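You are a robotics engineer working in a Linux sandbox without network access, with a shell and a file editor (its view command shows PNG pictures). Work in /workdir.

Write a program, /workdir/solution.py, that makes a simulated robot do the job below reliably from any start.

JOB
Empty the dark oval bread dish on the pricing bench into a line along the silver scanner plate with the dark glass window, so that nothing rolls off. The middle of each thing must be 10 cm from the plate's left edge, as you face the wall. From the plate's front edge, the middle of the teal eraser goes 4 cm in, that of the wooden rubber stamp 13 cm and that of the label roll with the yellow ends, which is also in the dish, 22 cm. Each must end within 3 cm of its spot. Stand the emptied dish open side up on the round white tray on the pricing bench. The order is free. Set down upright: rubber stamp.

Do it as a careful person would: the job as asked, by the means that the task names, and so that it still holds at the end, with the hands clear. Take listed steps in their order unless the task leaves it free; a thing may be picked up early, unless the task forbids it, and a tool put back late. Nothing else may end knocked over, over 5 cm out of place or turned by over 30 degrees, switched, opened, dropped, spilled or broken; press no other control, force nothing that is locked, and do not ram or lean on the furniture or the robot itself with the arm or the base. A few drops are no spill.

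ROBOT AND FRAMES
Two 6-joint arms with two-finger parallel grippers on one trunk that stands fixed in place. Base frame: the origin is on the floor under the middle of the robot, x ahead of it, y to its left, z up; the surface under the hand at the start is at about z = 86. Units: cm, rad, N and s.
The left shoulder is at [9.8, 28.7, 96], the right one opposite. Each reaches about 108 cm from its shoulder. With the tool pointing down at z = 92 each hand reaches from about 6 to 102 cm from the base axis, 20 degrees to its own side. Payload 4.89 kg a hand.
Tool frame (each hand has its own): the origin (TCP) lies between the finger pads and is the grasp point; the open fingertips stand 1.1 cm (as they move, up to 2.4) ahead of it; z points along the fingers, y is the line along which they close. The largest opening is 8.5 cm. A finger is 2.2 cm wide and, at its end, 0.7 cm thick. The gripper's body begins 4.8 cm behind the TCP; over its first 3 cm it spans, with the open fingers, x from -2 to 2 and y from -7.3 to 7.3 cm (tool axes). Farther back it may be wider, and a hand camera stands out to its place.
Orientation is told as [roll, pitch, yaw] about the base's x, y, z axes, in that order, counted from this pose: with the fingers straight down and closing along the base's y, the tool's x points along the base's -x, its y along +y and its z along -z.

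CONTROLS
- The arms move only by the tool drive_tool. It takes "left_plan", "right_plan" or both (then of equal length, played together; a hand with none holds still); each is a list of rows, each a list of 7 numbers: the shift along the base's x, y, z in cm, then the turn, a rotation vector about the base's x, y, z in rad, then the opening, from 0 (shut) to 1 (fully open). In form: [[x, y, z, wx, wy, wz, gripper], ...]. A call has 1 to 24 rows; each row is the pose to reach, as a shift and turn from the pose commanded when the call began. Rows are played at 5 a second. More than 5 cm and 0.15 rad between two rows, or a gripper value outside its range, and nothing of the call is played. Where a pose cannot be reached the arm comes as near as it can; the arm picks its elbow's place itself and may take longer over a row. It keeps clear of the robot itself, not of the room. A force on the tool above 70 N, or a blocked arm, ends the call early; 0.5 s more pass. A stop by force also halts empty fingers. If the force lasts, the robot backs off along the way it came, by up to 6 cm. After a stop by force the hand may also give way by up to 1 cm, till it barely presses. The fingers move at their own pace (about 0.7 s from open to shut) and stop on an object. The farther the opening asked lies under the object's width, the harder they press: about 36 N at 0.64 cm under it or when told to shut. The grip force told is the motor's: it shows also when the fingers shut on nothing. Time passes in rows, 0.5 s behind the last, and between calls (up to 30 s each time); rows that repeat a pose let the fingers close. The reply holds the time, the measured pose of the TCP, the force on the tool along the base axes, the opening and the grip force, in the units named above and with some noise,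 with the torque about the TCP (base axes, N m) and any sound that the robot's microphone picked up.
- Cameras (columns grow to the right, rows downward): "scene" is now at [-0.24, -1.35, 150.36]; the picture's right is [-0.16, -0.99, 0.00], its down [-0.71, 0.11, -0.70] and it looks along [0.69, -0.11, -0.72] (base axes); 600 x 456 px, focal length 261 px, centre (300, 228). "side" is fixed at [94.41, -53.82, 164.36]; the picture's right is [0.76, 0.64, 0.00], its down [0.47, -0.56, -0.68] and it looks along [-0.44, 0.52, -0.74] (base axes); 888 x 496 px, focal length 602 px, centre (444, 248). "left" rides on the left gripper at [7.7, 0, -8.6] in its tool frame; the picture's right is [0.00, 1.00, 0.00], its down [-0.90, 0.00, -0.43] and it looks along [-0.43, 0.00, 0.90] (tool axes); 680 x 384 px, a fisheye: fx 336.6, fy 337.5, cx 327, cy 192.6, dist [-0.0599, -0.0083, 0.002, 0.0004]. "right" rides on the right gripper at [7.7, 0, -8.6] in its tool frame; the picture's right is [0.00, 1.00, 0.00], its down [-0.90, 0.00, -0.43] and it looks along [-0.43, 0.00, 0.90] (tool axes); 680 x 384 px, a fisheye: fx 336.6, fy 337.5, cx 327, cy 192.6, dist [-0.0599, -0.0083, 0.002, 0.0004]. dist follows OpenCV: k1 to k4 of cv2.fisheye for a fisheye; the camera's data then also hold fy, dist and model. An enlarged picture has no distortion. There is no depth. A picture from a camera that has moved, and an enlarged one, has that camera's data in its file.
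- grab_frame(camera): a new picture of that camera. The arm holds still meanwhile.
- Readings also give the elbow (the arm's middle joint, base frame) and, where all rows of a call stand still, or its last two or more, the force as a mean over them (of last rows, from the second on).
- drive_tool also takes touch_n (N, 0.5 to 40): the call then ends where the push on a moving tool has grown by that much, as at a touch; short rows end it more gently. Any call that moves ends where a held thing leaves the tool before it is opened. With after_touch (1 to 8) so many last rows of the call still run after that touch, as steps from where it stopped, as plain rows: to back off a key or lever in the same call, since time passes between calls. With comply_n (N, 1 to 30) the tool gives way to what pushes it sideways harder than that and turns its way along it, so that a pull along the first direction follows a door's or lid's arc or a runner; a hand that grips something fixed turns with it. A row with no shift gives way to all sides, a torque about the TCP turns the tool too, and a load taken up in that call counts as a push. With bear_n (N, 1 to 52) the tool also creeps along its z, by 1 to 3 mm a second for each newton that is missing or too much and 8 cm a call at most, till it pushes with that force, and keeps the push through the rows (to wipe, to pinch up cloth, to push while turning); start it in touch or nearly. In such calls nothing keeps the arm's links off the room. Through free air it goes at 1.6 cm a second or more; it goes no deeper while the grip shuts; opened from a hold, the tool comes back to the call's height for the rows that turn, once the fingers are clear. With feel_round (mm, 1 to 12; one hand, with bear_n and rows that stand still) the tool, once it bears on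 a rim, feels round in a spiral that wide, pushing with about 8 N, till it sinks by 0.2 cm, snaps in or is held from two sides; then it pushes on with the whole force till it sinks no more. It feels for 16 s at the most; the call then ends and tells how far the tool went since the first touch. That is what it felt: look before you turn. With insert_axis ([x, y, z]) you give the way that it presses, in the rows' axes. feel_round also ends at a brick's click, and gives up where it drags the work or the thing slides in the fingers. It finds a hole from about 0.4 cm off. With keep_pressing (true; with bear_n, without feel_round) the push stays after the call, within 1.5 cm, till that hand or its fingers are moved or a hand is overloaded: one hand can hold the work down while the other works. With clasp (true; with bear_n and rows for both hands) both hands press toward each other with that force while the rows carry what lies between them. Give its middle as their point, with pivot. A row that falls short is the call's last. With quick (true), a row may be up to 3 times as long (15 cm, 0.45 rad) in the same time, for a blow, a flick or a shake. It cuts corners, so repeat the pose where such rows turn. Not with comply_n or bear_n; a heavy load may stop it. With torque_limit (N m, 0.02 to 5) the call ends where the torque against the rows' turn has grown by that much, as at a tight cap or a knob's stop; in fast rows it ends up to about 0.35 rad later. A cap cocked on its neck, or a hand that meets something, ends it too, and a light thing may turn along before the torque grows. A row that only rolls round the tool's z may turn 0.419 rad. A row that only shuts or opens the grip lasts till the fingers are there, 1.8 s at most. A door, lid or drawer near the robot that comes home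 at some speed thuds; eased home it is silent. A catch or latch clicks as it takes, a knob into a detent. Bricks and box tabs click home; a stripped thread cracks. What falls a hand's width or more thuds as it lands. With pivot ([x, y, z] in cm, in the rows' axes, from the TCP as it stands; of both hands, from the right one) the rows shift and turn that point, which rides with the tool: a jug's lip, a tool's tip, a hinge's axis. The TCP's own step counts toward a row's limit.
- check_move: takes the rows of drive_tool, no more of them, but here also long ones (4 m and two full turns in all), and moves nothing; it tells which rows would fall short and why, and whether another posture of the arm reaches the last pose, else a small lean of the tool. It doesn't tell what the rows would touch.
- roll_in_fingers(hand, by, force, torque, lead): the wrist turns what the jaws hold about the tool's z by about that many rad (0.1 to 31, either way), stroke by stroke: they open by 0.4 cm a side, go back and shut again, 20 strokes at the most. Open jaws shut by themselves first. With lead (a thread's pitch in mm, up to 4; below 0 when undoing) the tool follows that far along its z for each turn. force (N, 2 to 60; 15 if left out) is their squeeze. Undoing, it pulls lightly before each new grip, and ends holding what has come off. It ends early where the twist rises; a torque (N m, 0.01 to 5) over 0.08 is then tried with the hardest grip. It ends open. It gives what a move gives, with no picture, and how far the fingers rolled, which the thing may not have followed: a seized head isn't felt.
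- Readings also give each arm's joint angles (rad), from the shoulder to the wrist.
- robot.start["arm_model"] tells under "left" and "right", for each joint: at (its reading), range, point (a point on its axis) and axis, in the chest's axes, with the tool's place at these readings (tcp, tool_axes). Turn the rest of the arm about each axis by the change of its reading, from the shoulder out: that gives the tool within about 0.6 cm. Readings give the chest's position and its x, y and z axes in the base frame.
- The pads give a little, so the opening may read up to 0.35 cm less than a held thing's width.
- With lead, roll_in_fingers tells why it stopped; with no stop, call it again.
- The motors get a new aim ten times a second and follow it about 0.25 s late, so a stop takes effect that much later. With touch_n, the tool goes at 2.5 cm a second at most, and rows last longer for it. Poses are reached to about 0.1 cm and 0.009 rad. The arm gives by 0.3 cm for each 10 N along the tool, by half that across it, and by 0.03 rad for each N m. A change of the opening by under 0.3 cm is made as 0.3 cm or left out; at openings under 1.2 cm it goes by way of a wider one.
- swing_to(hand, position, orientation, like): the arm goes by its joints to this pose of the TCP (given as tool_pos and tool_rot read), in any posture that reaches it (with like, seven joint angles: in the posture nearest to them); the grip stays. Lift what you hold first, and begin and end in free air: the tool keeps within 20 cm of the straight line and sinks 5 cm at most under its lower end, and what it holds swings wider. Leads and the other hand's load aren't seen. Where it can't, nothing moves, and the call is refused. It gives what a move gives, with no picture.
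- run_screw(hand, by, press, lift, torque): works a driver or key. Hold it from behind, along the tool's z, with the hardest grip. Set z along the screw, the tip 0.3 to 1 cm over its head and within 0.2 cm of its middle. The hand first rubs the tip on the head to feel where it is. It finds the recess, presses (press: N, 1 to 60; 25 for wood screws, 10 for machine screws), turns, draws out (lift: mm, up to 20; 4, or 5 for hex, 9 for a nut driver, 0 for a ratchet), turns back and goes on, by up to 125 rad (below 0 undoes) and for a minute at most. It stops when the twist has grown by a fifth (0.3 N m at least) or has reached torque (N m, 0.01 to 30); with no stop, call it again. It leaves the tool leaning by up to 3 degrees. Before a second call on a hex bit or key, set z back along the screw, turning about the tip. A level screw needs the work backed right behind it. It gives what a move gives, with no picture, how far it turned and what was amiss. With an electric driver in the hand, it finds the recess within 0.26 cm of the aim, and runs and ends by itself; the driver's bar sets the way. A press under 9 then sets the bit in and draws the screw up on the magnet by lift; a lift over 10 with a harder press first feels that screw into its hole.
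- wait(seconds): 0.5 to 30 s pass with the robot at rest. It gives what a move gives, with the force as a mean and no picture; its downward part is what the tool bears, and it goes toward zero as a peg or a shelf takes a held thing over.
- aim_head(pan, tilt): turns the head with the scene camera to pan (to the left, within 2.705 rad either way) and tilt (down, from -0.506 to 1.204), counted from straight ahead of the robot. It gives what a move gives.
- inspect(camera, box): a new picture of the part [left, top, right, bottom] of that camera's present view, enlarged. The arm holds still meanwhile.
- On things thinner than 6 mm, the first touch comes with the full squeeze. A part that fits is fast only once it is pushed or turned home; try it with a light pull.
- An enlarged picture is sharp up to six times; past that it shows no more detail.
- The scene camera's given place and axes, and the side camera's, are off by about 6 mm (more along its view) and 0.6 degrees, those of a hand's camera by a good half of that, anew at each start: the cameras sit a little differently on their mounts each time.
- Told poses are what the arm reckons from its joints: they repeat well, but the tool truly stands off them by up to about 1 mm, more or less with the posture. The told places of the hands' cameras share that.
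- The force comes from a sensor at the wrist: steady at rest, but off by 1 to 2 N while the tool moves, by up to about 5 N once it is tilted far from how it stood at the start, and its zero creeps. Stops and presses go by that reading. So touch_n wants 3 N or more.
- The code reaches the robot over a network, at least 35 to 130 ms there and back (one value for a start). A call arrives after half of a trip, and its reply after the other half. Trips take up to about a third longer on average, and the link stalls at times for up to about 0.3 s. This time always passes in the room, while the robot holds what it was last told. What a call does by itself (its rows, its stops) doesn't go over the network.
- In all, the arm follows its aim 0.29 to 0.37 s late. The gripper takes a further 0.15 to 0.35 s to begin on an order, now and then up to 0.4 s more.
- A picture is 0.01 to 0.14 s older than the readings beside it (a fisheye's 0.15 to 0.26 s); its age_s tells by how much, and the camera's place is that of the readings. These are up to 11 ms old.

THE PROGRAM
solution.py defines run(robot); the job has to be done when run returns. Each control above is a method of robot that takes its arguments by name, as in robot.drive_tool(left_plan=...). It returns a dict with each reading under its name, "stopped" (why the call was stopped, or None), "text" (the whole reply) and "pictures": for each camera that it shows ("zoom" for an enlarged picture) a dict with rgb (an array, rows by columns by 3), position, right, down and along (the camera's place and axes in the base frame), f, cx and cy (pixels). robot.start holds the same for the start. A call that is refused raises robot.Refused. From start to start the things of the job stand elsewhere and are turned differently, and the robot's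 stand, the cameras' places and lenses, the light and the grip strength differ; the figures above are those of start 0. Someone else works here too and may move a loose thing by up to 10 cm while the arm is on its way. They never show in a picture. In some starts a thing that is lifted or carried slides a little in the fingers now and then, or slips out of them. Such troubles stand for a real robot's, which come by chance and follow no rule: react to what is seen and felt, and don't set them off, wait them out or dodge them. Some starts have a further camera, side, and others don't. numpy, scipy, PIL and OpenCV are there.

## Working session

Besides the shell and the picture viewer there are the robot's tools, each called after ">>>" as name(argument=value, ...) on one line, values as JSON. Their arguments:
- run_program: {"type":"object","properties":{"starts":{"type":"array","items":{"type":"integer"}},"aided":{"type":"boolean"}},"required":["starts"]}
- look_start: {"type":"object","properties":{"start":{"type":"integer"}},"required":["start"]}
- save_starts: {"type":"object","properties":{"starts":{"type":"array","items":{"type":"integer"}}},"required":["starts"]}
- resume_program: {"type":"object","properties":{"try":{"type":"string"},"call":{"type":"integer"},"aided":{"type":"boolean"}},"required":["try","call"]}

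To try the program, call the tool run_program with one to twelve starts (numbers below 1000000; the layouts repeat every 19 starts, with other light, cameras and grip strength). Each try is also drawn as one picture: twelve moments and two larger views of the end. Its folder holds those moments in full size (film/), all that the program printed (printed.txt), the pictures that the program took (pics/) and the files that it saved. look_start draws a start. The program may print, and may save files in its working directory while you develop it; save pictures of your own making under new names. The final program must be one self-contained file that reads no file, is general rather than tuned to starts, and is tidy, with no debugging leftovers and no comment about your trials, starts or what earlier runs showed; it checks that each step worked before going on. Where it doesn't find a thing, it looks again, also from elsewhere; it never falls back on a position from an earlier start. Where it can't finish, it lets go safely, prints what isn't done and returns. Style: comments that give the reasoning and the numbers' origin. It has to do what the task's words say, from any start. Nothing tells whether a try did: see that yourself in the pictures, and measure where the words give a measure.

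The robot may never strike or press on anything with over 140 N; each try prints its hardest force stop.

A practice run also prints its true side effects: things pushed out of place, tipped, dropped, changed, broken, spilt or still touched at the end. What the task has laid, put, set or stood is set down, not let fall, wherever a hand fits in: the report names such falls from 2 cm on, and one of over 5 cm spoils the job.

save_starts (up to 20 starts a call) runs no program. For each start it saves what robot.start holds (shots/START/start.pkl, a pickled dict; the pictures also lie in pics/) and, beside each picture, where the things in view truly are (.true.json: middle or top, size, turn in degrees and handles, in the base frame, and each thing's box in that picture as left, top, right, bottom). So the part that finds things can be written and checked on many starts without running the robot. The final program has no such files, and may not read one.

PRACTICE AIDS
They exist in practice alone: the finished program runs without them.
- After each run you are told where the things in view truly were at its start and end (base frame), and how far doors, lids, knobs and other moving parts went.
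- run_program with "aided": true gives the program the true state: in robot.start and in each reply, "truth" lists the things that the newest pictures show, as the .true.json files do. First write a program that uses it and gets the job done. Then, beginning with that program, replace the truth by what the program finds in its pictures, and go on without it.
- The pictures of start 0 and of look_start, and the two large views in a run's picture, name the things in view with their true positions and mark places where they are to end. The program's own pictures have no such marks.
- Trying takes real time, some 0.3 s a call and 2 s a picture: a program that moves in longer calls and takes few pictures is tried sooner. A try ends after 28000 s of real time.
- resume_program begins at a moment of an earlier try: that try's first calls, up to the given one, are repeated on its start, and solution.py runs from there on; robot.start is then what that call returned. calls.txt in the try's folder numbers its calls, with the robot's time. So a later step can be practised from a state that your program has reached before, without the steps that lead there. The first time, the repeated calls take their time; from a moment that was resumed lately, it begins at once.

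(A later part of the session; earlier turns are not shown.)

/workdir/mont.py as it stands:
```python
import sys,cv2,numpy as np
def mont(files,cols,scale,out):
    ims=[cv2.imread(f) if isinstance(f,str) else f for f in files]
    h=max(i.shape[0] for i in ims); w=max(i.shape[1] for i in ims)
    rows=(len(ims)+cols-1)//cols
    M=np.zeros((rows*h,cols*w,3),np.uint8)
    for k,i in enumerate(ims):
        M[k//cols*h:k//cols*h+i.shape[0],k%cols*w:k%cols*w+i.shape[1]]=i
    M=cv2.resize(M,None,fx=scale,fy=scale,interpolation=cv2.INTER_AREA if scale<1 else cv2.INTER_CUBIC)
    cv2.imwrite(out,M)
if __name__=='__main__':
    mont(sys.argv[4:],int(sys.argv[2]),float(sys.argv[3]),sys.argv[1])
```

View /workdir/v/scenes.png

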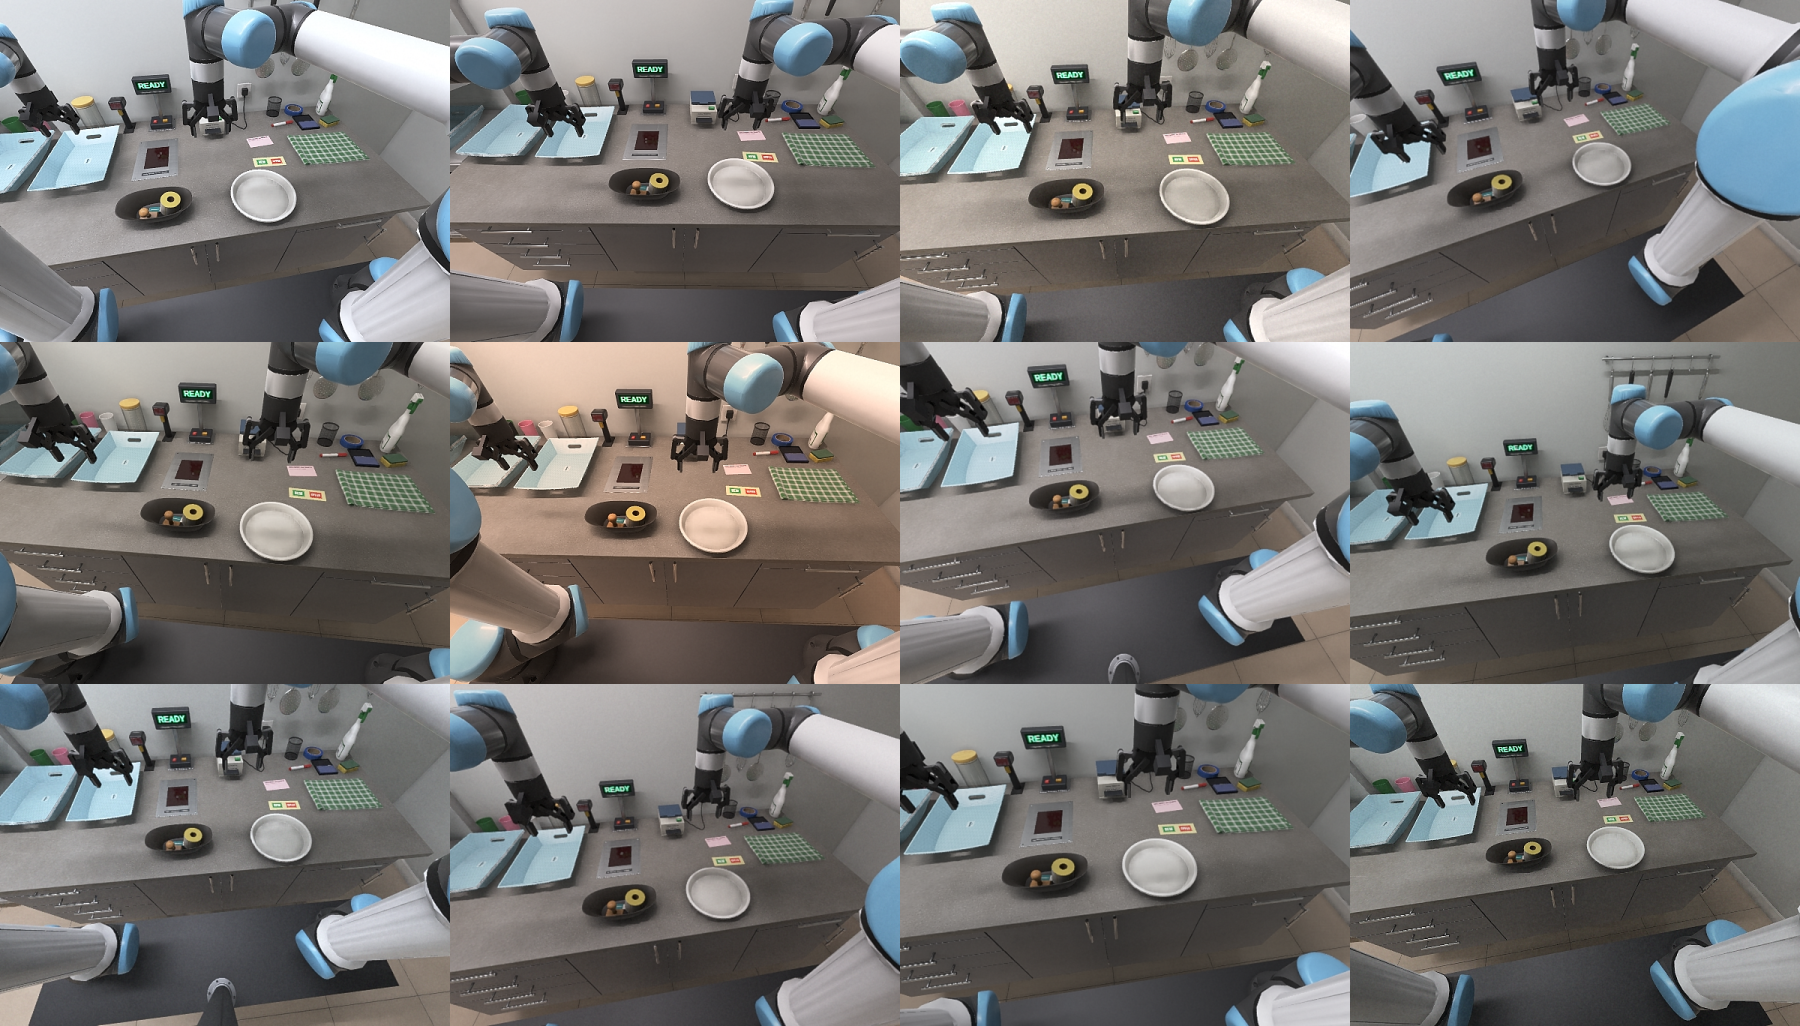

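View /workdir/v/lefts.png

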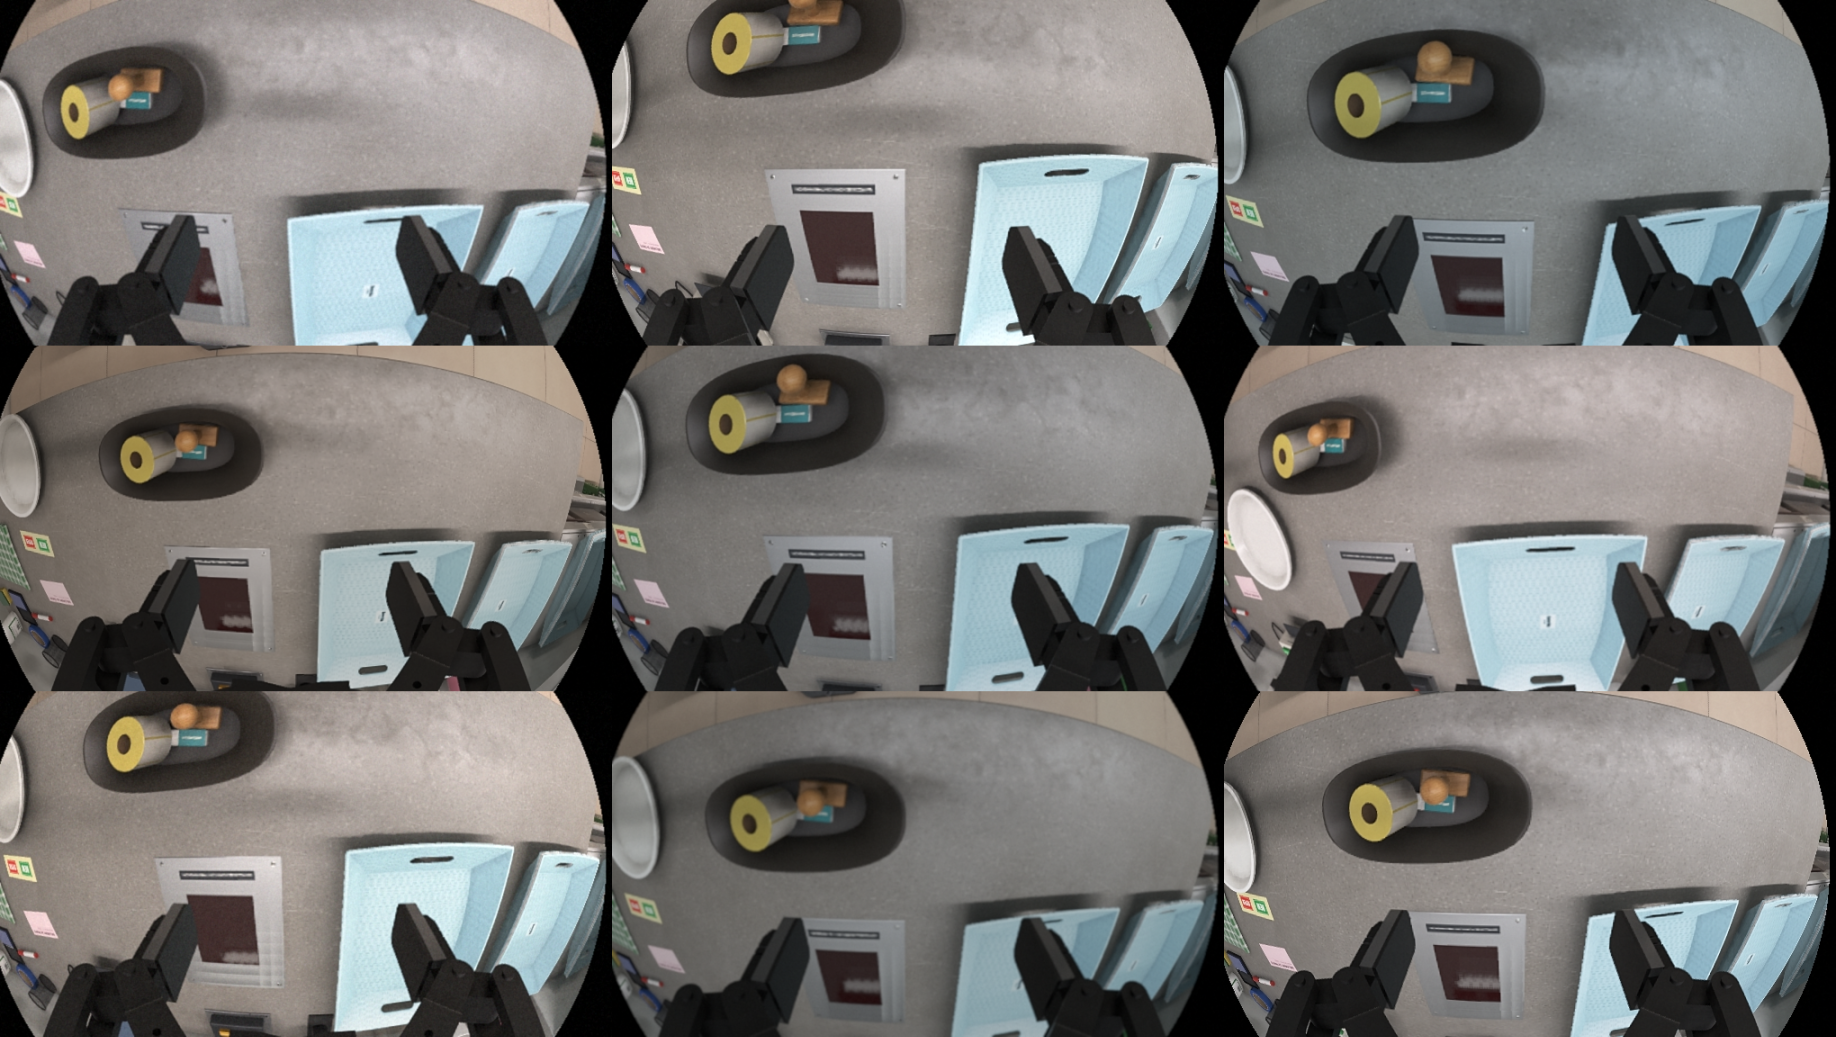

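>>> save_starts(starts=[20,21,22,23,24,25,26,27,28,29,30,31,32,33,34,35,36,37,50,69])

```text
shots/20: start.pkl, pics/000_scene.true.json, pics/000_right.true.json, pics/000_left.true.json, pics/000_side.true.json
shots/21: start.pkl, pics/000_scene.true.json, pics/000_right.true.json, pics/000_left.true.json, pics/000_side.true.json
shots/22: start.pkl, pics/000_scene.true.json, pics/000_right.true.json, pics/000_left.true.json, pics/000_side.true.json
shots/23: start.pkl, pics/000_scene.true.json, pics/000_right.true.json, pics/000_left.true.json, pics/000_side.true.json
shots/24: start.pkl, pics/000_scene.true.json, pics/000_right.true.json, pics/000_left.true.json, pics/000_side.true.json
shots/25: start.pkl, pics/000_scene.true.json, pics/000_right.true.json, pics/000_left.true.json, pics/000_side.true.json
shots/26: start.pkl, pics/000_scene.true.json, pics/000_right.true.json, pics/000_left.true.json, pics/000_side.true.json
shots/27: start.pkl, pics/000_scene.true.json, pics/000_right.true.json, pics/000_left.true.json, pics/000_side.true.json
shots/28: start.pkl, pics/000_scene.true.json, pics/000_right.true.json, pics/000_left.true.json, pics/000_side.true.json
shots/29: start.pkl, pics/000_scene.true.json, pics/000_right.true.json, pics/000_left.true.json, pics/000_side.true.json
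shots/30: start.pkl, pics/000_scene.true.json, pics/000_right.true.json, pics/000_left.true.json, pics/000_side.true.json
shots/31: start.pkl, pics/000_scene.true.json, pics/000_right.true.json, pics/000_left.true.json, pics/000_side.true.json
shots/32: start.pkl, pics/000_scene.true.json, pics/000_right.true.json, pics/000_left.true.json, pics/000_side.true.json
shots/33: start.pkl, pics/000_scene.true.json, pics/000_right.true.json, pics/000_left.true.json, pics/000_side.true.json
shots/34: start.pkl, pics/000_scene.true.json, pics/000_right.true.json, pics/000_left.true.json, pics/000_side.true.json
shots/35: start.pkl, pics/000_scene.true.json, pics/000_right.true.json, pics/000_left.true.json, pics/000_side.true.json
shots/36: start.pkl, pics/000_scene.true.json, pics/000_right.true.json, pics/000_left.true.json, pics/000_side.true.json
shots/37: start.pkl, pics/000_scene.true.json, pics/000_right.true.json, pics/000_left.true.json, pics/000_side.true.json
shots/50: start.pkl, pics/000_scene.true.json, pics/000_right.true.json, pics/000_left.true.json, pics/000_side.true.json
shots/69: start.pkl, pics/000_scene.true.json, pics/000_right.true.json, pics/000_left.true.json, pics/000_side.true.json
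```

```bash
cd /workdir; cat > solution.py <<'E'
import numpy as np, pickle
from scipy.spatial.transform import Rotation as Rot
R0=np.diag([-1.,1,-1])
def run(robot):
    st={'r':robot.start}
    T={t['name']:t for t in robot.start['truth']}
    def pose(h):
        r=st['r']; return np.array(r[h+'_tool_pos']), Rot.from_euler('xyz',r[h+'_tool_rot'])
    def move(h,p,rpy,g=1):
        p0,r0=pose(h); r1=Rot.from_euler('xyz',rpy)
        d=np.array(p)-p0; w=(r1*r0.inv()).as_rotvec()
        n=max(2,int(np.ceil(max(np.linalg.norm(d)/4,np.linalg.norm(w)/0.14))))
        rows=[list(d*k/n)+list(w*k/n)+[g] for k in range(1,n+1)]
        st['r']=robot.drive_tool(**{h+'_plan':rows})
        print(st['r']['text']); print(list(st['r'].keys()), list(st['r']['pictures']))
    d=np.array(T['bread dish']['centre']); pl=np.array(T['scanner plate']['top'])
    move('right',[45,-35,120],[0,0,0])
    move('left',[d[0]-4,d[1],108],[0,0,0])
    r=robot.grab_frame(camera='left'); print(r['text'], list(r.keys()))
    r=robot.inspect(camera='left',box=[200,50,460,250]); print(r['text'], {k:(v if k!='rgb' else v.shape) for k,v in r['pictures']['zoom'].items()})
    move('left',[d[0]+3,d[1],104],[0,0.44,0])
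    r=robot.grab_frame(camera='left')
    r=robot.inspect(camera='left',box=[130,70,530,320]); print(r['text'], {k:(v if k!='rgb' else v.shape) for k,v in r['pictures']['zoom'].items()})
    move('left',[d[0]+10,d[1],102],[0,0.8,0])
    r=robot.grab_frame(camera='left')
    r=robot.inspect(camera='left',box=[130,70,530,320])
    move('left',[d[0],d[1]+8,103],[0,0,-1.57])
    r=robot.grab_frame(camera='left')
    move('left',[pl[0],pl[1],112],[0,0.3,0])
    r=robot.grab_frame(camera='left')
    r=robot.inspect(camera='side',box=[400,110,560,240])
    r=robot.inspect(camera='scene',box=[140,230,270,320])
    r=robot.inspect(camera='scene',box=[100,150,450,330]); print(r['text'], {k:(v if k!='rgb' else v.shape) for k,v in r['pictures']['zoom'].items()})
    print(robot.check_move(left_plan=[[20,0,-20,0,-0.3,0,1],[20,0,-20,0,0,1.57,1],[-30,-60,-10,0,0,0,1],[60,-60,-10,0,0,0,1]]))
E
```

```text
(no output)
```

>>> run_program(starts=[0], aided=true)

```text
start 0: the program ran to its end; ended at 15 s after 18 calls; force stops 0; side effects: none; picture: runs/003_start0/film.png
truly, at the start (base frame, cm): label roll middle [44.0, 12.0, 90.1], turned -89.0 degrees; scanner plate top [76.0, 20.0, 86.2], turned -90.0 degrees; rubber stamp middle [40.8, 20.0, 90.5], turned -98.0 degrees; eraser middle [44.3, 17.3, 87.0], turned -94.0 degrees; bread dish middle [44.0, 17.0, 89.4], turned -90.0 degrees; round tray middle [44.4, -23.5, 87.6], turned 169.0 degrees; woven tray middle [78.0, 52.5, 89.1], turned -88.0 degrees; barcode scanner trigger middle [100.7, 37.5, 98.5], turned to -0.0 degrees (shut 0.0, open 12.0); barcode scanner middle [104.0, 37.5, 95.6], turned -90.0 degrees; lid middle [105.5, 55.0, 102.7], turned -80.0 degrees; promotion sticker middle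 [64.2, -29.5, 86.1], turned -94.0 degrees
truly, at the end (base frame, cm): label roll middle [44.0, 12.0, 90.1], turned -89.0 degrees; scanner plate top [76.0, 20.0, 86.2], turned -90.0 degrees; rubber stamp middle [40.8, 20.0, 90.5], turned -98.0 degrees; eraser middle [44.3, 17.3, 87.0], turned -94.0 degrees; bread dish middle [44.0, 17.0, 89.4], turned -90.0 degrees; round tray middle [44.4, -23.5, 87.6], turned 169.0 degrees; barcode scanner trigger middle [100.7, 37.5, 98.5], turned to -0.0 degrees (shut 0.0, open 12.0); price checker switch middle [102.5, 22.0, 90.0], turned to 12.0 degrees (shut -12.0, open 12.0); clear key middle [102.5, 16.5, 90.0], slid to -0.0 (shut 0.0, open 0.3); barcode scanner middle [104.0, 37.5, 95.6], turned -90.0 degrees; promotion sticker middle [63.7, -36.5, 86.1], turned -94.0 degrees; backing card middle [64.0, -33.0, 86.0], turned -94.0 degrees; promotion sticker middle [64.2, -29.5, 86.1], turned -94.0 degrees; print key middle [91.3, -12.8, 94.9], slid to -0.0 (shut 0.0, open 0.3); woven tray middle [78.0, 52.5, 89.1], turned -88.0 degrees; ticket printer middle [96.5, -9.0, 90.2], turned -90.0 degrees
truly, parts that move: barcode scanner trigger turns from 0 (shut) to 12 (open) degrees: -0 at the start, -0 to -0 on the way, -0 at the end; price checker switch turns from -12 (shut) to 12 (open) degrees: 12 at the start, 12 to 12 on the way, 12 at the end; clear key slides from 0 (shut) to 3 (open) mm: -0 at the start, -0 to -0 on the way, -0 at the end; print key slides from 0 (shut) to 3 (open) mm: -0 at the start, -0 to -0 on the way, -0 at the end
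no clear posture reaches the last pose from here)', 'truth': [{'name': 'label roll', 'centre': [44.0, 12.0, 90.1], 'size': [7.0, 7.0, 6.0], 'yaw': -89.0, 'tilt': 13, 'foot_top_z': [86.3, 93.9]}, {'name': 'scanner plate', 'top': [76.0, 20.0, 86.2], 'size': [20.0, 28.0], 'yaw': -90.0}, {'name': 'rubber stamp', 'centre': [40.8, 20.0, 90.5], 'size': [6.2, 3.2, 7.8], 'yaw': -98.0, 'tilt': 19, 'foot_top_z': [86.3, 94.7], 'handles': [[40.1, 20.1, 92.6]]}, {'name': 'eraser', 'centre': [44.3, 17.3, 87.0], 'size': [6.2, 2.2, 1.2], 'yaw': -94.0, 'tilt': 0, 'foot_top_z': [86.4, 87.6]}, {'name': 'bread dish', 'centre': [44.0, 17.0, 89.4], 'size': [26.4, 13.1, 6.7], 'yaw': -90.0, 'tilt': 0, 'foot_top_z': [86.0, 92.7]}, {'name': 'round tray', 'centre': [44.4, -23.5, 87.6], 'size': [25.4, 25.4, 3.2], 'yaw': 169.0, 'tilt': 0, 'foot_top_z': [86.0, 89.2]}, {'name': 'barcode scanner trigger', 'centre': [100.7, 37.5, 98.5], 'handles': [[99.8, 37.5, 98.0]], 'moves': 'turns', 'axis': [0.0, -1.0, 0.0], 'pivot': [101.2, 37.5, 100.4], 'now': -0.0, 'shut_open': [0.0, 12.0]}, {'name': 'price checker switch', 'centre': [102.5, 22.0, 90.0], 'handles': [[102.6, 22.0, 90.4]], 'moves': 'turns', 'axis': [0.0, 1.0, 0.0], 'pivot': [102.5, 22.0, 89.8], 'now': 12.0, 'shut_open': [-12.0, 12.0]}, {'name': 'clear key', 'centre': [102.5, 16.5, 90.0], 'handles': [[102.5, 16.5, 90.6]], 'moves': 'slides', 'axis': [0.0, 0.0, -1.0], 'now': -0.0, 'shut_open': [0.0, 0.3]}, {'name': 'barcode scanner', 'centre': [104.0, 37.5, 95.6], 'size': [6.6, 11.5, 19.3], 'yaw': -90.0, 'tilt': 0, 'foot_top_z': [86.0, 105.3], 'handles': [[104.3, 37.5, 93.5]]}, {'name': 'promotion sticker', 'centre': [63.7, -36.5, 86.1], 'size': [5.0, 3.6, 0.0], 'yaw': -94.0, 'tilt': 0, 'foot_top_z': [86.1, 86.1]}, {'name': 'backing card', 'centre': [64.0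, -33.0, 86.0], 'size': [15.0, 6.0, 0.1], 'yaw': -94.0, 'tilt': 0, 'foot_top_z': [86.0, 86.1]}, {'name': 'promotion sticker', 'centre': [64.2, -29.5, 86.1], 'size': [5.0, 3.6, 0.0], 'yaw': -94.0, 'tilt': 0, 'foot_top_z': [86.1, 86.1]}, {'name': 'print key', 'centre': [91.3, -12.8, 94.9], 'handles': [[91.3, -12.8, 95.5]], 'moves': 'slides', 'axis': [0.0, 0.0, -1.0], 'now': -0.0, 'shut_open': [0.0, 0.3]}, {'name': 'woven tray', 'centre': [78.0, 52.5, 89.1], 'size': [27.5, 40.7, 6.3], 'yaw': -88.0, 'tilt': 0, 'foot_top_z': [86.0, 92.3]}, {'name': 'ticket printer', 'centre': [96.5, -9.0, 90.2], 'size': [13.0, 23.0, 8.5], 'yaw': -90.0, 'tilt': 0, 'foot_top_z': [86.0, 94.5]}], 'pictures': {}}
```

```bash
cd /workdir; ls runs/003_start0 runs/003_start0/pics; cat runs/003_start0/calls.txt | cut -c1-200; cut -c1-700 runs/003_start0/printed.txt | sed -n '1,60p'; tail -1 runs/003_start0/printed.txt | cut -c1-900
```

```text
runs/003_start0:
calls.txt
film
film.png
pics
printed.txt
solution.py

runs/003_start0/pics:
000_left.json
000_left.png
000_right.json
000_right.png
000_scene.json
000_scene.png
000_side.json
000_side.png
004_left.json
004_left.png
005_zoom.json
005_zoom.png
007_left.json
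007_left.png
008_zoom.json
008_zoom.png
010_left.json
010_left.png
011_zoom.json
011_zoom.png
014_left.json
014_left.png
016_left.json
016_left.png
017_zoom.json
017_zoom.png
018_zoom.json
018_zoom.png
019_zoom.json
019_zoom.png
1 2.4 s drive_tool
2 5.1 s drive_tool
3 5.1 s grab_frame
4 5.2 s inspect
5 6.7 s drive_tool
6 6.8 s grab_frame
7 6.8 s inspect
8 8.2 s drive_tool
9 8.2 s grab_frame
10 8.3 s inspect
11 11.6 s drive_tool
12 11.7 s grab_frame
13 14.8 s drive_tool
14 14.8 s grab_frame
15 14.9 s inspect
16 15.0 s inspect
17 15.0 s inspect
18 15.1 s check_move
time: 2.4
left_tool_pos: [64.47, 44.65, 111.48]
left_tool_rot: [-0.002, -0.002, -0.002]
left_wrist_force: [0.0, 0.1, 0.1]
left_torque: [-0.02, -0.01, -0.01]
left_grip_width: 8.53
left_grasp_force: 0.1
left_joint angles: [-0.278, 0.185, 0.0, 1.44, 1.625, 1.567, -0.279]
left_elbow: [13.69, 43.49, 137.8]
right_tool_pos: [44.98, -34.99, 119.99]
right_tool_rot: [0.002, -0.002, 0.0]
right_wrist_force: [-0.3, 0.4, -0.1]
right_torque: [-0.08, -0.03, 0.0]
right_grip_width: 8.53
right_grasp_force: 0.1
right_joint angles: [-0.169, -0.271, 0.0, 1.656, 1.388, 1.569, -0.168]
right_elbow: [-5.1, -39.4, 137.0]
right joints allow a turn about the tool's z of: [3.142, -2.793]
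chest position: [-0.0, -0.02, 95.98]
chest axes: [[1.0, -0.0001, -0.0001], [0.0001, 1.0, 0.0001], [0.0001, -0.0001, 1.0]]
head pan, tilt: [-0.161, 0.801]
['stopped', 'text', 'time', 'left_tool_pos', 'left_tool_rot', 'left_wrist_force', 'left_torque', 'left_grip_width', 'left_grasp_force', 'left_joint angles', 'left_elbow', 'right_tool_pos', 'right_tool_rot', 'right_wrist_force', 'right_torque', 'right_grip_width', 'right_grasp_force', 'right_joint angles', 'right_elbow', "right joints allow a turn about the tool's z of", 'chest position', 'chest axes', 'head pan, tilt', 'truth', 'pictures'] []
time: 5.1
left_tool_pos: [40.01, 17.02, 107.99]
left_tool_rot: [0.0, -0.002, -0.002]
left_wrist_force: [0.3, -0.1, 0.8]
left_torque: [0.02, 0.06, 0.0]
left_grip_width: 8.53
left_grasp_force: 0.0
left_joint angles: [0.311, -0.209, 0.0, 1.918, 1.71, 1.571, 0.309]
left_elbow: [-2.71, 44.0, 137.59]
right_tool_pos: [44.98, -34.99, 119.99]
right_tool_rot: [-0.002, -0.002, 0.0]
right_wrist_force: [-0.2, 0.8, -0.5]
right_torque: [-0.11, -0.02, -0.01]
right_grip_width: 8.53
right_grasp_force: 0.1
right_joint angles: [-0.166, -0.269, 0.0, 1.655, 1.388, 1.573, -0.166]
right_elbow: [-5.0, -39.41, 136.98]
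left joints allow a turn about the tool's z of: [3.316, -2.618]
chest position: [-0.0, -0.01, 95.98]
chest axes: [[1.0, 0.0, 0.0], [0.0, 1.0, 0.0], [0.0, 0.0, 1.0]]
head pan, tilt: [-0.161, 0.801]
['stopped', 'text', 'time', 'left_tool_pos', 'left_tool_rot', 'left_wrist_force', 'left_torque', 'left_grip_width', 'left_grasp_force', 'left_joint angles', 'left_elbow', 'right_tool_pos', 'right_tool_rot', 'right_wrist_force', 'right_torque', 'right_grip_width', 'right_grasp_force', 'right_joint angles', 'right_elbow', "left joints allow a turn about the tool's z of", 'chest position', 'chest axes', 'head pan, tilt', 'truth', 'pictures'] []
taken ['stopped', 'text', 'taken', 'truth', 'pictures']
2.26 times; it has an f, cx and cy of its own {'position': array([ 32.32,  17.02, 116.68]), 'right': array([ 0.0011,  1.    , -0.002 ]), 'down': array([ 9.019e-01, -1.000e-04,  4.319e-01]), 'along': array([ 0.4319, -0.0023, -0.9019]), 'f': 760.6, 'cx': 330.9, 'cy': 456.6, 'age_s': 0.234, 'rgb': (680, 680, 3)}
time: 6.7
left_tool_pos: [47.02, 17.06, 103.99]
left_tool_rot: [0.003, 0.441, 0.002]
left_wrist_force: [0.7, 0.8, -0.7]
left_torque: [-0.14, 0.13, 0.05]
left_grip_width: 8.53
left_grasp_force: 0.1
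left_joint angles: [0.216, 0.188, 0.0, 1.58, 1.337, 1.482, 0.197]
left_elbow: [13.72, 39.59, 137.69]
right_tool_pos: [44.99, -35.01, 119.99]
right_tool_rot: [-0.002, -0.002, 0.0]
right_wrist_force: [-0.1, -0.1, -0.1]
right_torque: [0.0, -0.01, 0.0]
right_grip_width: 8.53
{'stopped': None, 'text': 'left hand would fall short: row 1, 2, 3, 4 (row 1: joint 3 at its end (1 is at the shoulder); short by 10.7 cm and 0.105 rad; no clear posture reaches the last pose from here)', 'left hand would fall short': 'row 1, 2, 3, 4 (row 1: joint 3 at its end (1 is at the shoulder); short by 10.7 cm and 0.105 rad; no clear posture reaches the last pose from here)', 'truth': [{'name': 'label roll', 'centre': [44.0, 12.0, 90.1], 'size': [7.0, 7.0, 6.0], 'yaw': -89.0, 'tilt': 13, 'foot_top_z': [86.3, 93.9]}, {'name': 'scanner plate', 'top': [76.0, 20.0, 86.2], 'size': [20.0, 28.0], 'yaw': -90.0}, {'name': 'rubber stamp', 'centre': [40.8, 20.0, 90.5], 'size': [6.2, 3.2, 7.8], 'yaw': -98.0, 'tilt': 19, 'foot_top_z': [86.3, 94.7], 'handles': [[40.1, 20.1, 92.6]]}, {'name': 'eraser', 'centre': [44.3, 17.3, 87.0], 'size': [6.2, 2.2, 1.2], 'yaw': -94.0, 'tilt': 0, 'foot_top_z': 
```

```bash
cd /workdir; P=runs/003_start0/pics; python3 mont.py v/a.png 2 1 $P/004_left.png $P/007_left.png $P/010_left.png $P/014_left.png $P/016_left.png; python3 mont.py v/b.png 3 0.7 $P/005_zoom.png $P/008_zoom.png $P/011_zoom.png $P/017_zoom.png $P/018_zoom.png $P/019_zoom.png; cat $P/019_zoom.json $P/008_zoom.json
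```

```text
{"position": [-0.25, -1.36, 150.36], "right": [-0.1597, -0.9872, 0.0], "down": [-0.7084, 0.1146, -0.6964], "along": [0.6875, -0.1112, -0.7176], "f": 447.7, "cx": 342.9, "cy": 207.4, "age_s": 0.025}{"position": [43.76, 17.03, 115.1], "right": [-0.0007, 1.0, 0.0023], "down": [1.0, 0.0006, 0.0036], "along": [0.0036, 0.0024, -1.0], "f": 451.4, "cx": 332.6, "cy": 335.1, "age_s": 0.234}
```

View /workdir/v/a.png

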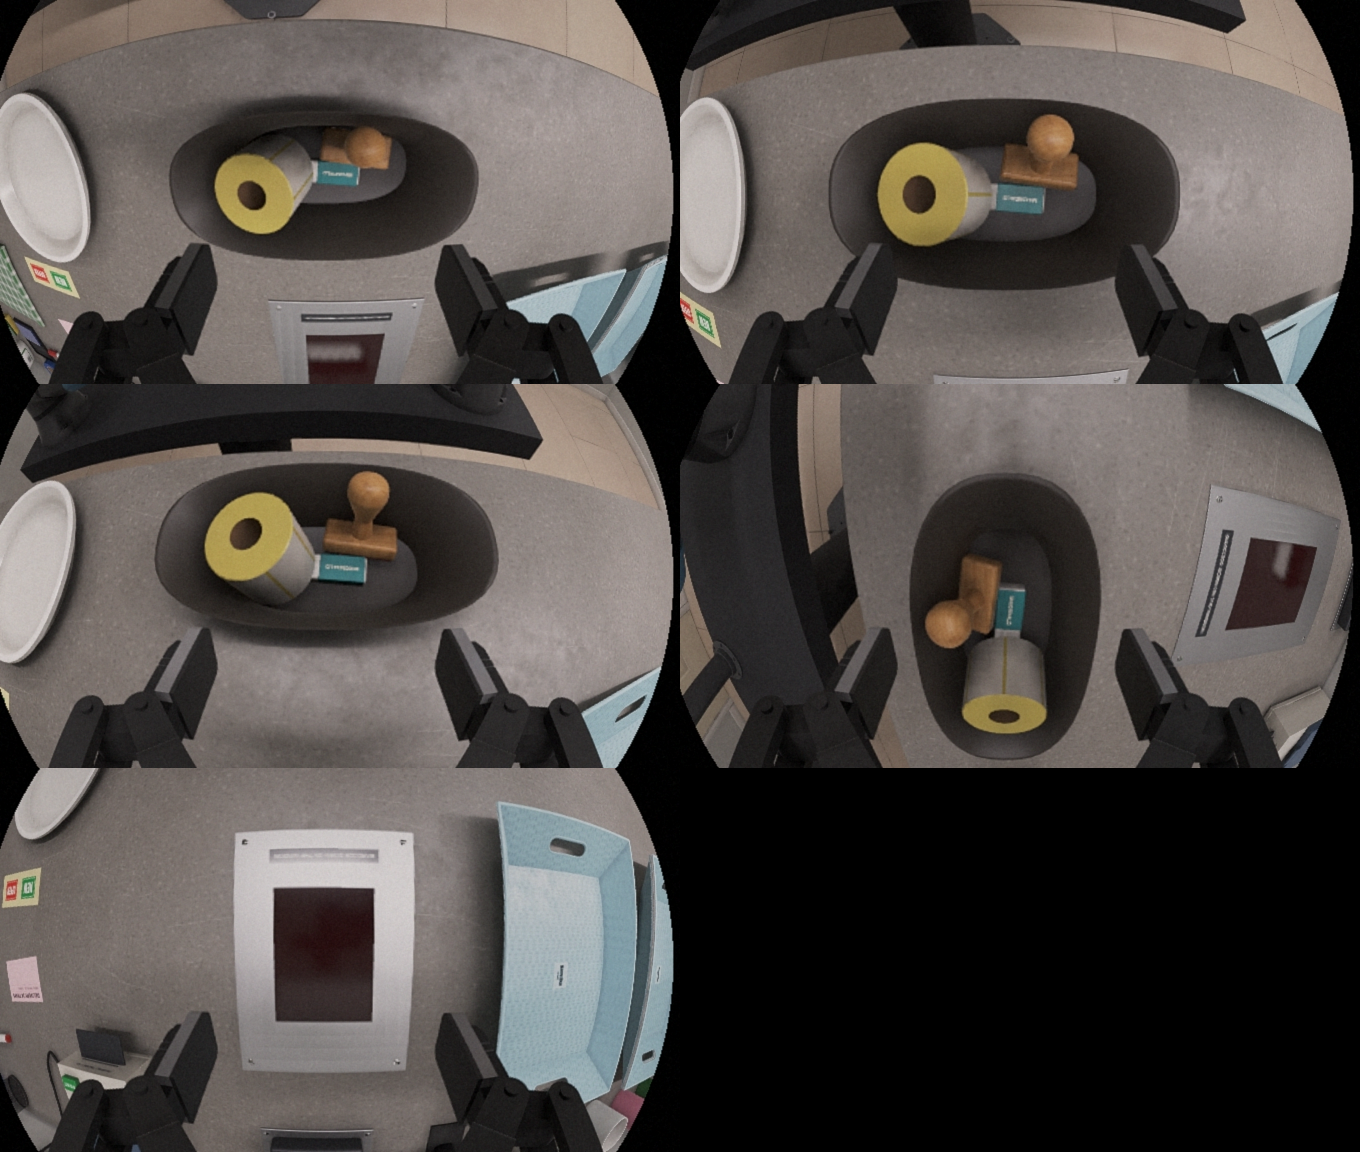

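View /workdir/v/b.png

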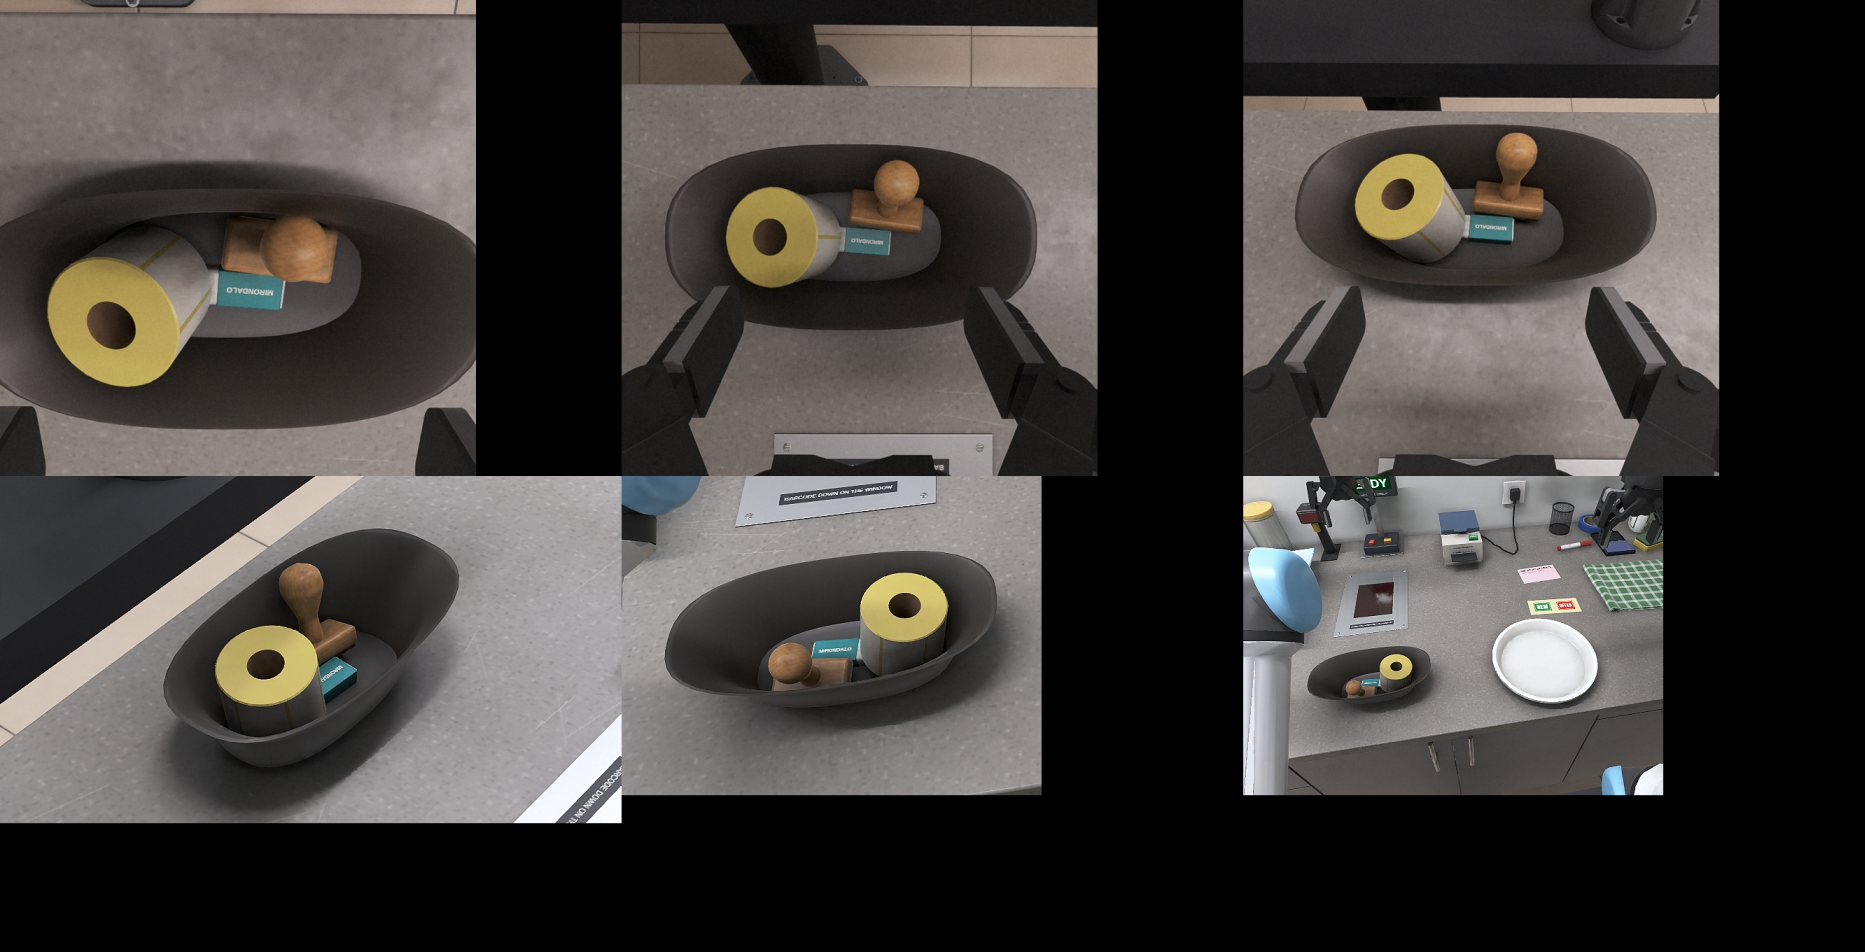

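```bash
cd /workdir; mkdir -p dev; cat > dev/explib.py <<'E'
import numpy as np, pickle
from scipy.spatial.transform import Rotation as Rot
R0=np.diag([-1.,1,-1])
class X:
    def __init__(s,robot):
        s.robot=robot; s.r=robot.start; s.n=0; s.g={'left':1,'right':1}; s.data=[]
        s.T={t['name']:t for t in robot.start.get('truth',[])}
    def pose(s,h):
        return np.array(s.r[h+'_tool_pos']), np.array(s.r[h+'_tool_rot'])
    def move(s,h,p,rpy,g=None,**kw):
        if g is not None: s.g[h]=g
        p0,e0=s.pose(h); r0=Rot.from_euler('xyz',e0); rpy=np.array(rpy,float)
        d=np.array(p)-p0
        n=max(2,int(np.ceil(max(np.linalg.norm(d)/4,np.abs(rpy-e0).sum()/0.14))))
        if n>22:
            s.move(h,(p0+np.array(p))/2,(e0+rpy)/2); return s.move(h,p,rpy,**kw)
        rows=[list(d*k/n)+list((Rot.from_euler('xyz',e0+(rpy-e0)*k/n)*r0.inv()).as_rotvec())+[s.g[h]] for k in list(range(1,n+1))+[n,n]]
        s.r=s.robot.drive_tool(**{h+'_plan':rows},**kw)
        print(h,s.r['stopped'],s.r[h+'_tool_pos'],s.r[h+'_tool_rot'],s.r[h+'_wrist_force'],s.r[h+'_grip_width'],s.r[h+'_grasp_force'])
    def snap(s,cam,tag,box=(130,70,530,320)):
        r=s.robot.inspect(camera=cam,box=list(box))
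        s.data.append(dict(tag=tag,cam=cam,pic=r['pictures']['zoom'],read={k:v for k,v in s.r.items() if k not in('pictures',)},truth=r.get('truth')))
    def save(s):
        pickle.dump(s.data,open('data.pkl','wb'))
E
cat dev/explib.py > solution.py; cat >> solution.py <<'E'
def run(robot):
    x=X(robot); T=x.T
    d=np.array(T['bread dish']['centre']); pl=np.array(T['scanner plate']['top']); tr=np.array(T['round tray']['centre'])
    def look(h,target,dist,rpy,tag,box=(130,70,530,320)):
        R=Rot.from_euler('xyz',rpy).as_matrix()@R0
        cam=np.array(target)-dist*R@np.array([-.43,0,.9])
        x.move(h,cam-R@np.array([7.7,0,-8.6]),rpy); x.snap(h,tag,box)
    x.move('right',[42,-45,120],[0,0,0])
    look('left',pl,36,[0,0.2,0],'plate')
    x.snap('left','wide',(0,0,680,384))
    look('left',pl,34,[0,0.1,1.5],'plate')
    look('left',pl,34,[0,0.1,-1.5],'plate')
    look('left',pl,28,[0,-.1,0],'plate')
    look('left',d,28,[0,0.44,0],'dish')
    look('left',d,28,[0,0.0,0],'dish')
    look('left',d,28,[0,0.0,1.57],'dish')
    look('left',d,28,[0,-0.2,2.5],'dish')
    look('left',d,28,[0,0.0,0],'dish')
    look('left',d,28,[0,0.0,-1.57],'dish')
    look('left',d,28,[0,-0.2,-2.4],'dish')
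    look('left',d,33,[0,-0.65,-1.57],'dish')
    look('left',d,33,[0,0,0],'dish')
    look('left',d,28,[0,-0.6,0],'dish')
    x.move('left',[50,30,115],[0,0,0])
    look('right',tr,34,[0,0.44,0],'tray')
    look('right',tr,34,[0,-0.2,0],'tray')
    x.move('right',[42,-45,120],[0,0,0])
    x.move('left',[45,0,125],[0,-0.45,0])
    x.r=robot.aim_head(pan=0,tilt=0.45)
    for g in (1,0.55,0.3,0):
        x.move('left',[45,0,125],[0,-0.45,0],g); x.r=robot.wait(seconds=1); x.snap('scene','grip',(200,130,400,280))
    x.move('left',[45,0,125],(Rot.from_euler('y',-.45)*Rot.from_euler('z',1.57)).as_euler('xyz'),1); x.snap('scene','grip',(200,130,400,280))
    x.move('left',[45,0,125],(Rot.from_euler('y',.45)*Rot.from_euler('z',1.57)).as_euler('xyz'),1); x.snap('scene','grip',(200,130,400,280))
    for g in (1,0.55,0.3,0):
        x.move('left',[45,0,125],[0,0.45,0],g); x.r=robot.wait(seconds=1); x.snap('scene','grip',(200,130,400,280))
    x.save()
E
```

```text
(no output)
```

>>> run_program(starts=[1], aided=true)

```text
start 1: the program ran to its end; ended at 100 s after 66 calls; force stops 0; side effects: none; picture: runs/004_start1/film.png
truly, at the start (base frame, cm): label roll middle [49.0, 7.1, 90.1], turned -88.0 degrees; scanner plate top [81.0, 15.0, 86.2], turned -90.0 degrees; rubber stamp middle [46.9, 14.7, 90.3], turned -99.0 degrees; eraser middle [49.4, 12.7, 87.0], turned -97.0 degrees; bread dish middle [49.0, 12.0, 89.4], turned -90.0 degrees; round tray middle [52.2, -24.9, 87.6], turned -89.0 degrees; promotion sticker middle [69.2, -34.5, 86.1], turned -94.0 degrees; backing card middle [69.0, -38.0, 86.0], turned -94.0 degrees; promotion sticker middle [68.8, -41.5, 86.1], turned -94.0 degrees; woven tray middle [83.0, 47.5, 89.1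], turned -87.0 degrees
truly, at the end (base frame, cm): label roll middle [49.0, 7.1, 90.1], turned -88.0 degrees; scanner plate top [81.0, 15.0, 86.2], turned -90.0 degrees; rubber stamp middle [46.9, 14.7, 90.3], turned -99.0 degrees; eraser middle [49.4, 12.7, 87.0], turned -97.0 degrees; bread dish middle [49.0, 12.0, 89.4], turned -90.0 degrees; round tray middle [52.2, -24.9, 87.6], turned -89.0 degrees; promotion sticker middle [68.8, -41.5, 86.1], turned -94.0 degrees; backing card middle [69.0, -38.0, 86.0], turned -94.0 degrees; promotion sticker middle [69.2, -34.5, 86.1], turned -94.0 degrees
truly, parts that move: barcode scanner trigger turns from 0 (shut) to 12 (open) degrees: -0 at the start, -0 to -0 on the way, -0 at the end; price checker switch turns from -12 (shut) to 12 (open) degrees: 12 at the start, 12 to 12 on the way, 12 at the end; clear key slides from 0 (shut) to 3 (open) mm: -0 at the start, -0 to -0 on the way, -0 at the end; print key slides from 0 (shut) to 3 (open) mm: -0 at the start, -0 to -0 on the way, -0 at the end; printer lid turns from 0 (shut) to 95 (open) degrees: -0 at the start, -0 to -0 on the way, -0 at the end
right None [41.98, -44.95, 120.02] [0.0, 0.0, 0.002] [0.3, -0.2, -0.1] 8.53 0.0
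left None [78.11, 14.98, 111.02] [-0.002, 0.2, 0.002] [0.7, -0.3, -0.3] 8.53 0.1
left None [80.67, 10.35, 108.81] [0.005, 0.103, 1.496] [-0.4, 0.7, -0.3] 8.53 0.0
left None [80.69, 19.66, 108.79] [0.002, 0.094, -1.492] [0.2, 0.3, 0.0] 8.53 0.1
left None [74.95, 15.02, 102.24] [-0.003, -0.098, -0.003] [0.1, 0.8, 0.1] 8.53 0.1
left None [52.2, 11.95, 106.29] [-0.002, 0.438, -0.002] [0.3, -0.1, -0.1] 8.53 0.0
left None [44.62, 12.05, 106.02] [0.0, 0.001, 0.0] [0.3, 0.0, 0.3] 8.53 0.1
left None [49.02, 7.65, 105.95] [0.0, 0.002, 1.571] [-0.3, 0.3, -0.5] 8.53 0.1
left None [55.06, 7.52, 104.89] [0.0, -0.199, 2.499] [0.1, -0.1, 0.1] 8.53 0.1
left None [44.66, 11.92, 105.94] [0.002, 0.002, 0.002] [0.1, 0.5, 0.0] 8.53 0.1
left None [49.01, 16.33, 106.06] [-0.003, -0.005, -1.569] [-0.3, 0.0, -0.2] 8.53 0.0
left None [54.57, 17.16, 104.74] [0.0, -0.197, -2.402] [-0.1, -0.1, -0.1] 8.53 0.1
left None [49.0, 29.94, 102.26] [0.005, -0.649, -1.573] [1.0, -0.8, -1.7] 8.53 0.1
left None [42.49, 12.01, 110.58] [-0.002, -0.003, 0.003] [0.7, 0.5, -0.6] 8.53 0.0
left None [36.07, 12.0, 100.6] [0.002, -0.6, -0.002] [0.7, 1.7, -0.2] 8.53 0.1
left None [49.99, 29.99, 115.03] [0.002, 0.002, -0.003] [0.5, 0.7, -0.3] 8.53 0.0
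right None [55.27, -24.92, 110.46] [0.004, 0.442, 0.0] [1.9, -1.6, 0.1] 8.53 0.1
right None [41.1, -24.87, 107.81] [0.0, -0.201, -0.003] [0.0, -0.6, -0.6] 8.53 0.0
right None [42.0, -45.03, 119.99] [-0.003, 0.0, 0.0] [0.4, 0.3, -0.7] 8.53 0.0
left None [44.97, -0.06, 124.99] [-0.003, -0.447, 0.002] [0.2, 1.2, 0.1] 8.53 0.0
left None [44.98, -0.04, 124.99] [-0.003, -0.447, 0.002] [0.0, 0.9, -0.3] 8.53 0.0
left None [45.04, 0.1, 125.0] [-0.003, -0.456, 0.002] [0.0, 1.7, -0.4] 4.71 0.0
left None [44.96, 0.01, 125.01] [0.005, -0.447, -0.002] [-0.3, 1.4, -0.3] 2.51 0.0
left None [45.03, 0.03, 125.02] [-0.004, -0.455, 0.002] [0.1, 1.2, -0.3] 0.0 18.4
left None [44.96, -0.08, 124.95] [-0.45, 0.002, 1.564] [-0.1, 1.4, -0.4] 8.53 0.0
left None [45.04, 0.05, 125.04] [0.45, 0.002, 1.573] [0.6, -0.7, 0.2] 8.53 0.0
left None [44.99, 0.01, 124.97] [0.0, 0.449, 0.0] [0.3, -1.2, 0.0] 8.53 0.1
left None [44.99, 0.01, 124.96] [0.0, 0.449, 0.0] [0.5, -1.1, 0.3] 4.68 0.1
left None [44.98, -0.01, 125.08] [0.0, 0.449, 0.0] [0.7, -0.9, -0.3] 2.6 0.1
left None [45.07, -0.02, 124.99] [0.0, 0.449, 0.0] [0.3, -1.2, 0.2] 0.0 20.1
```

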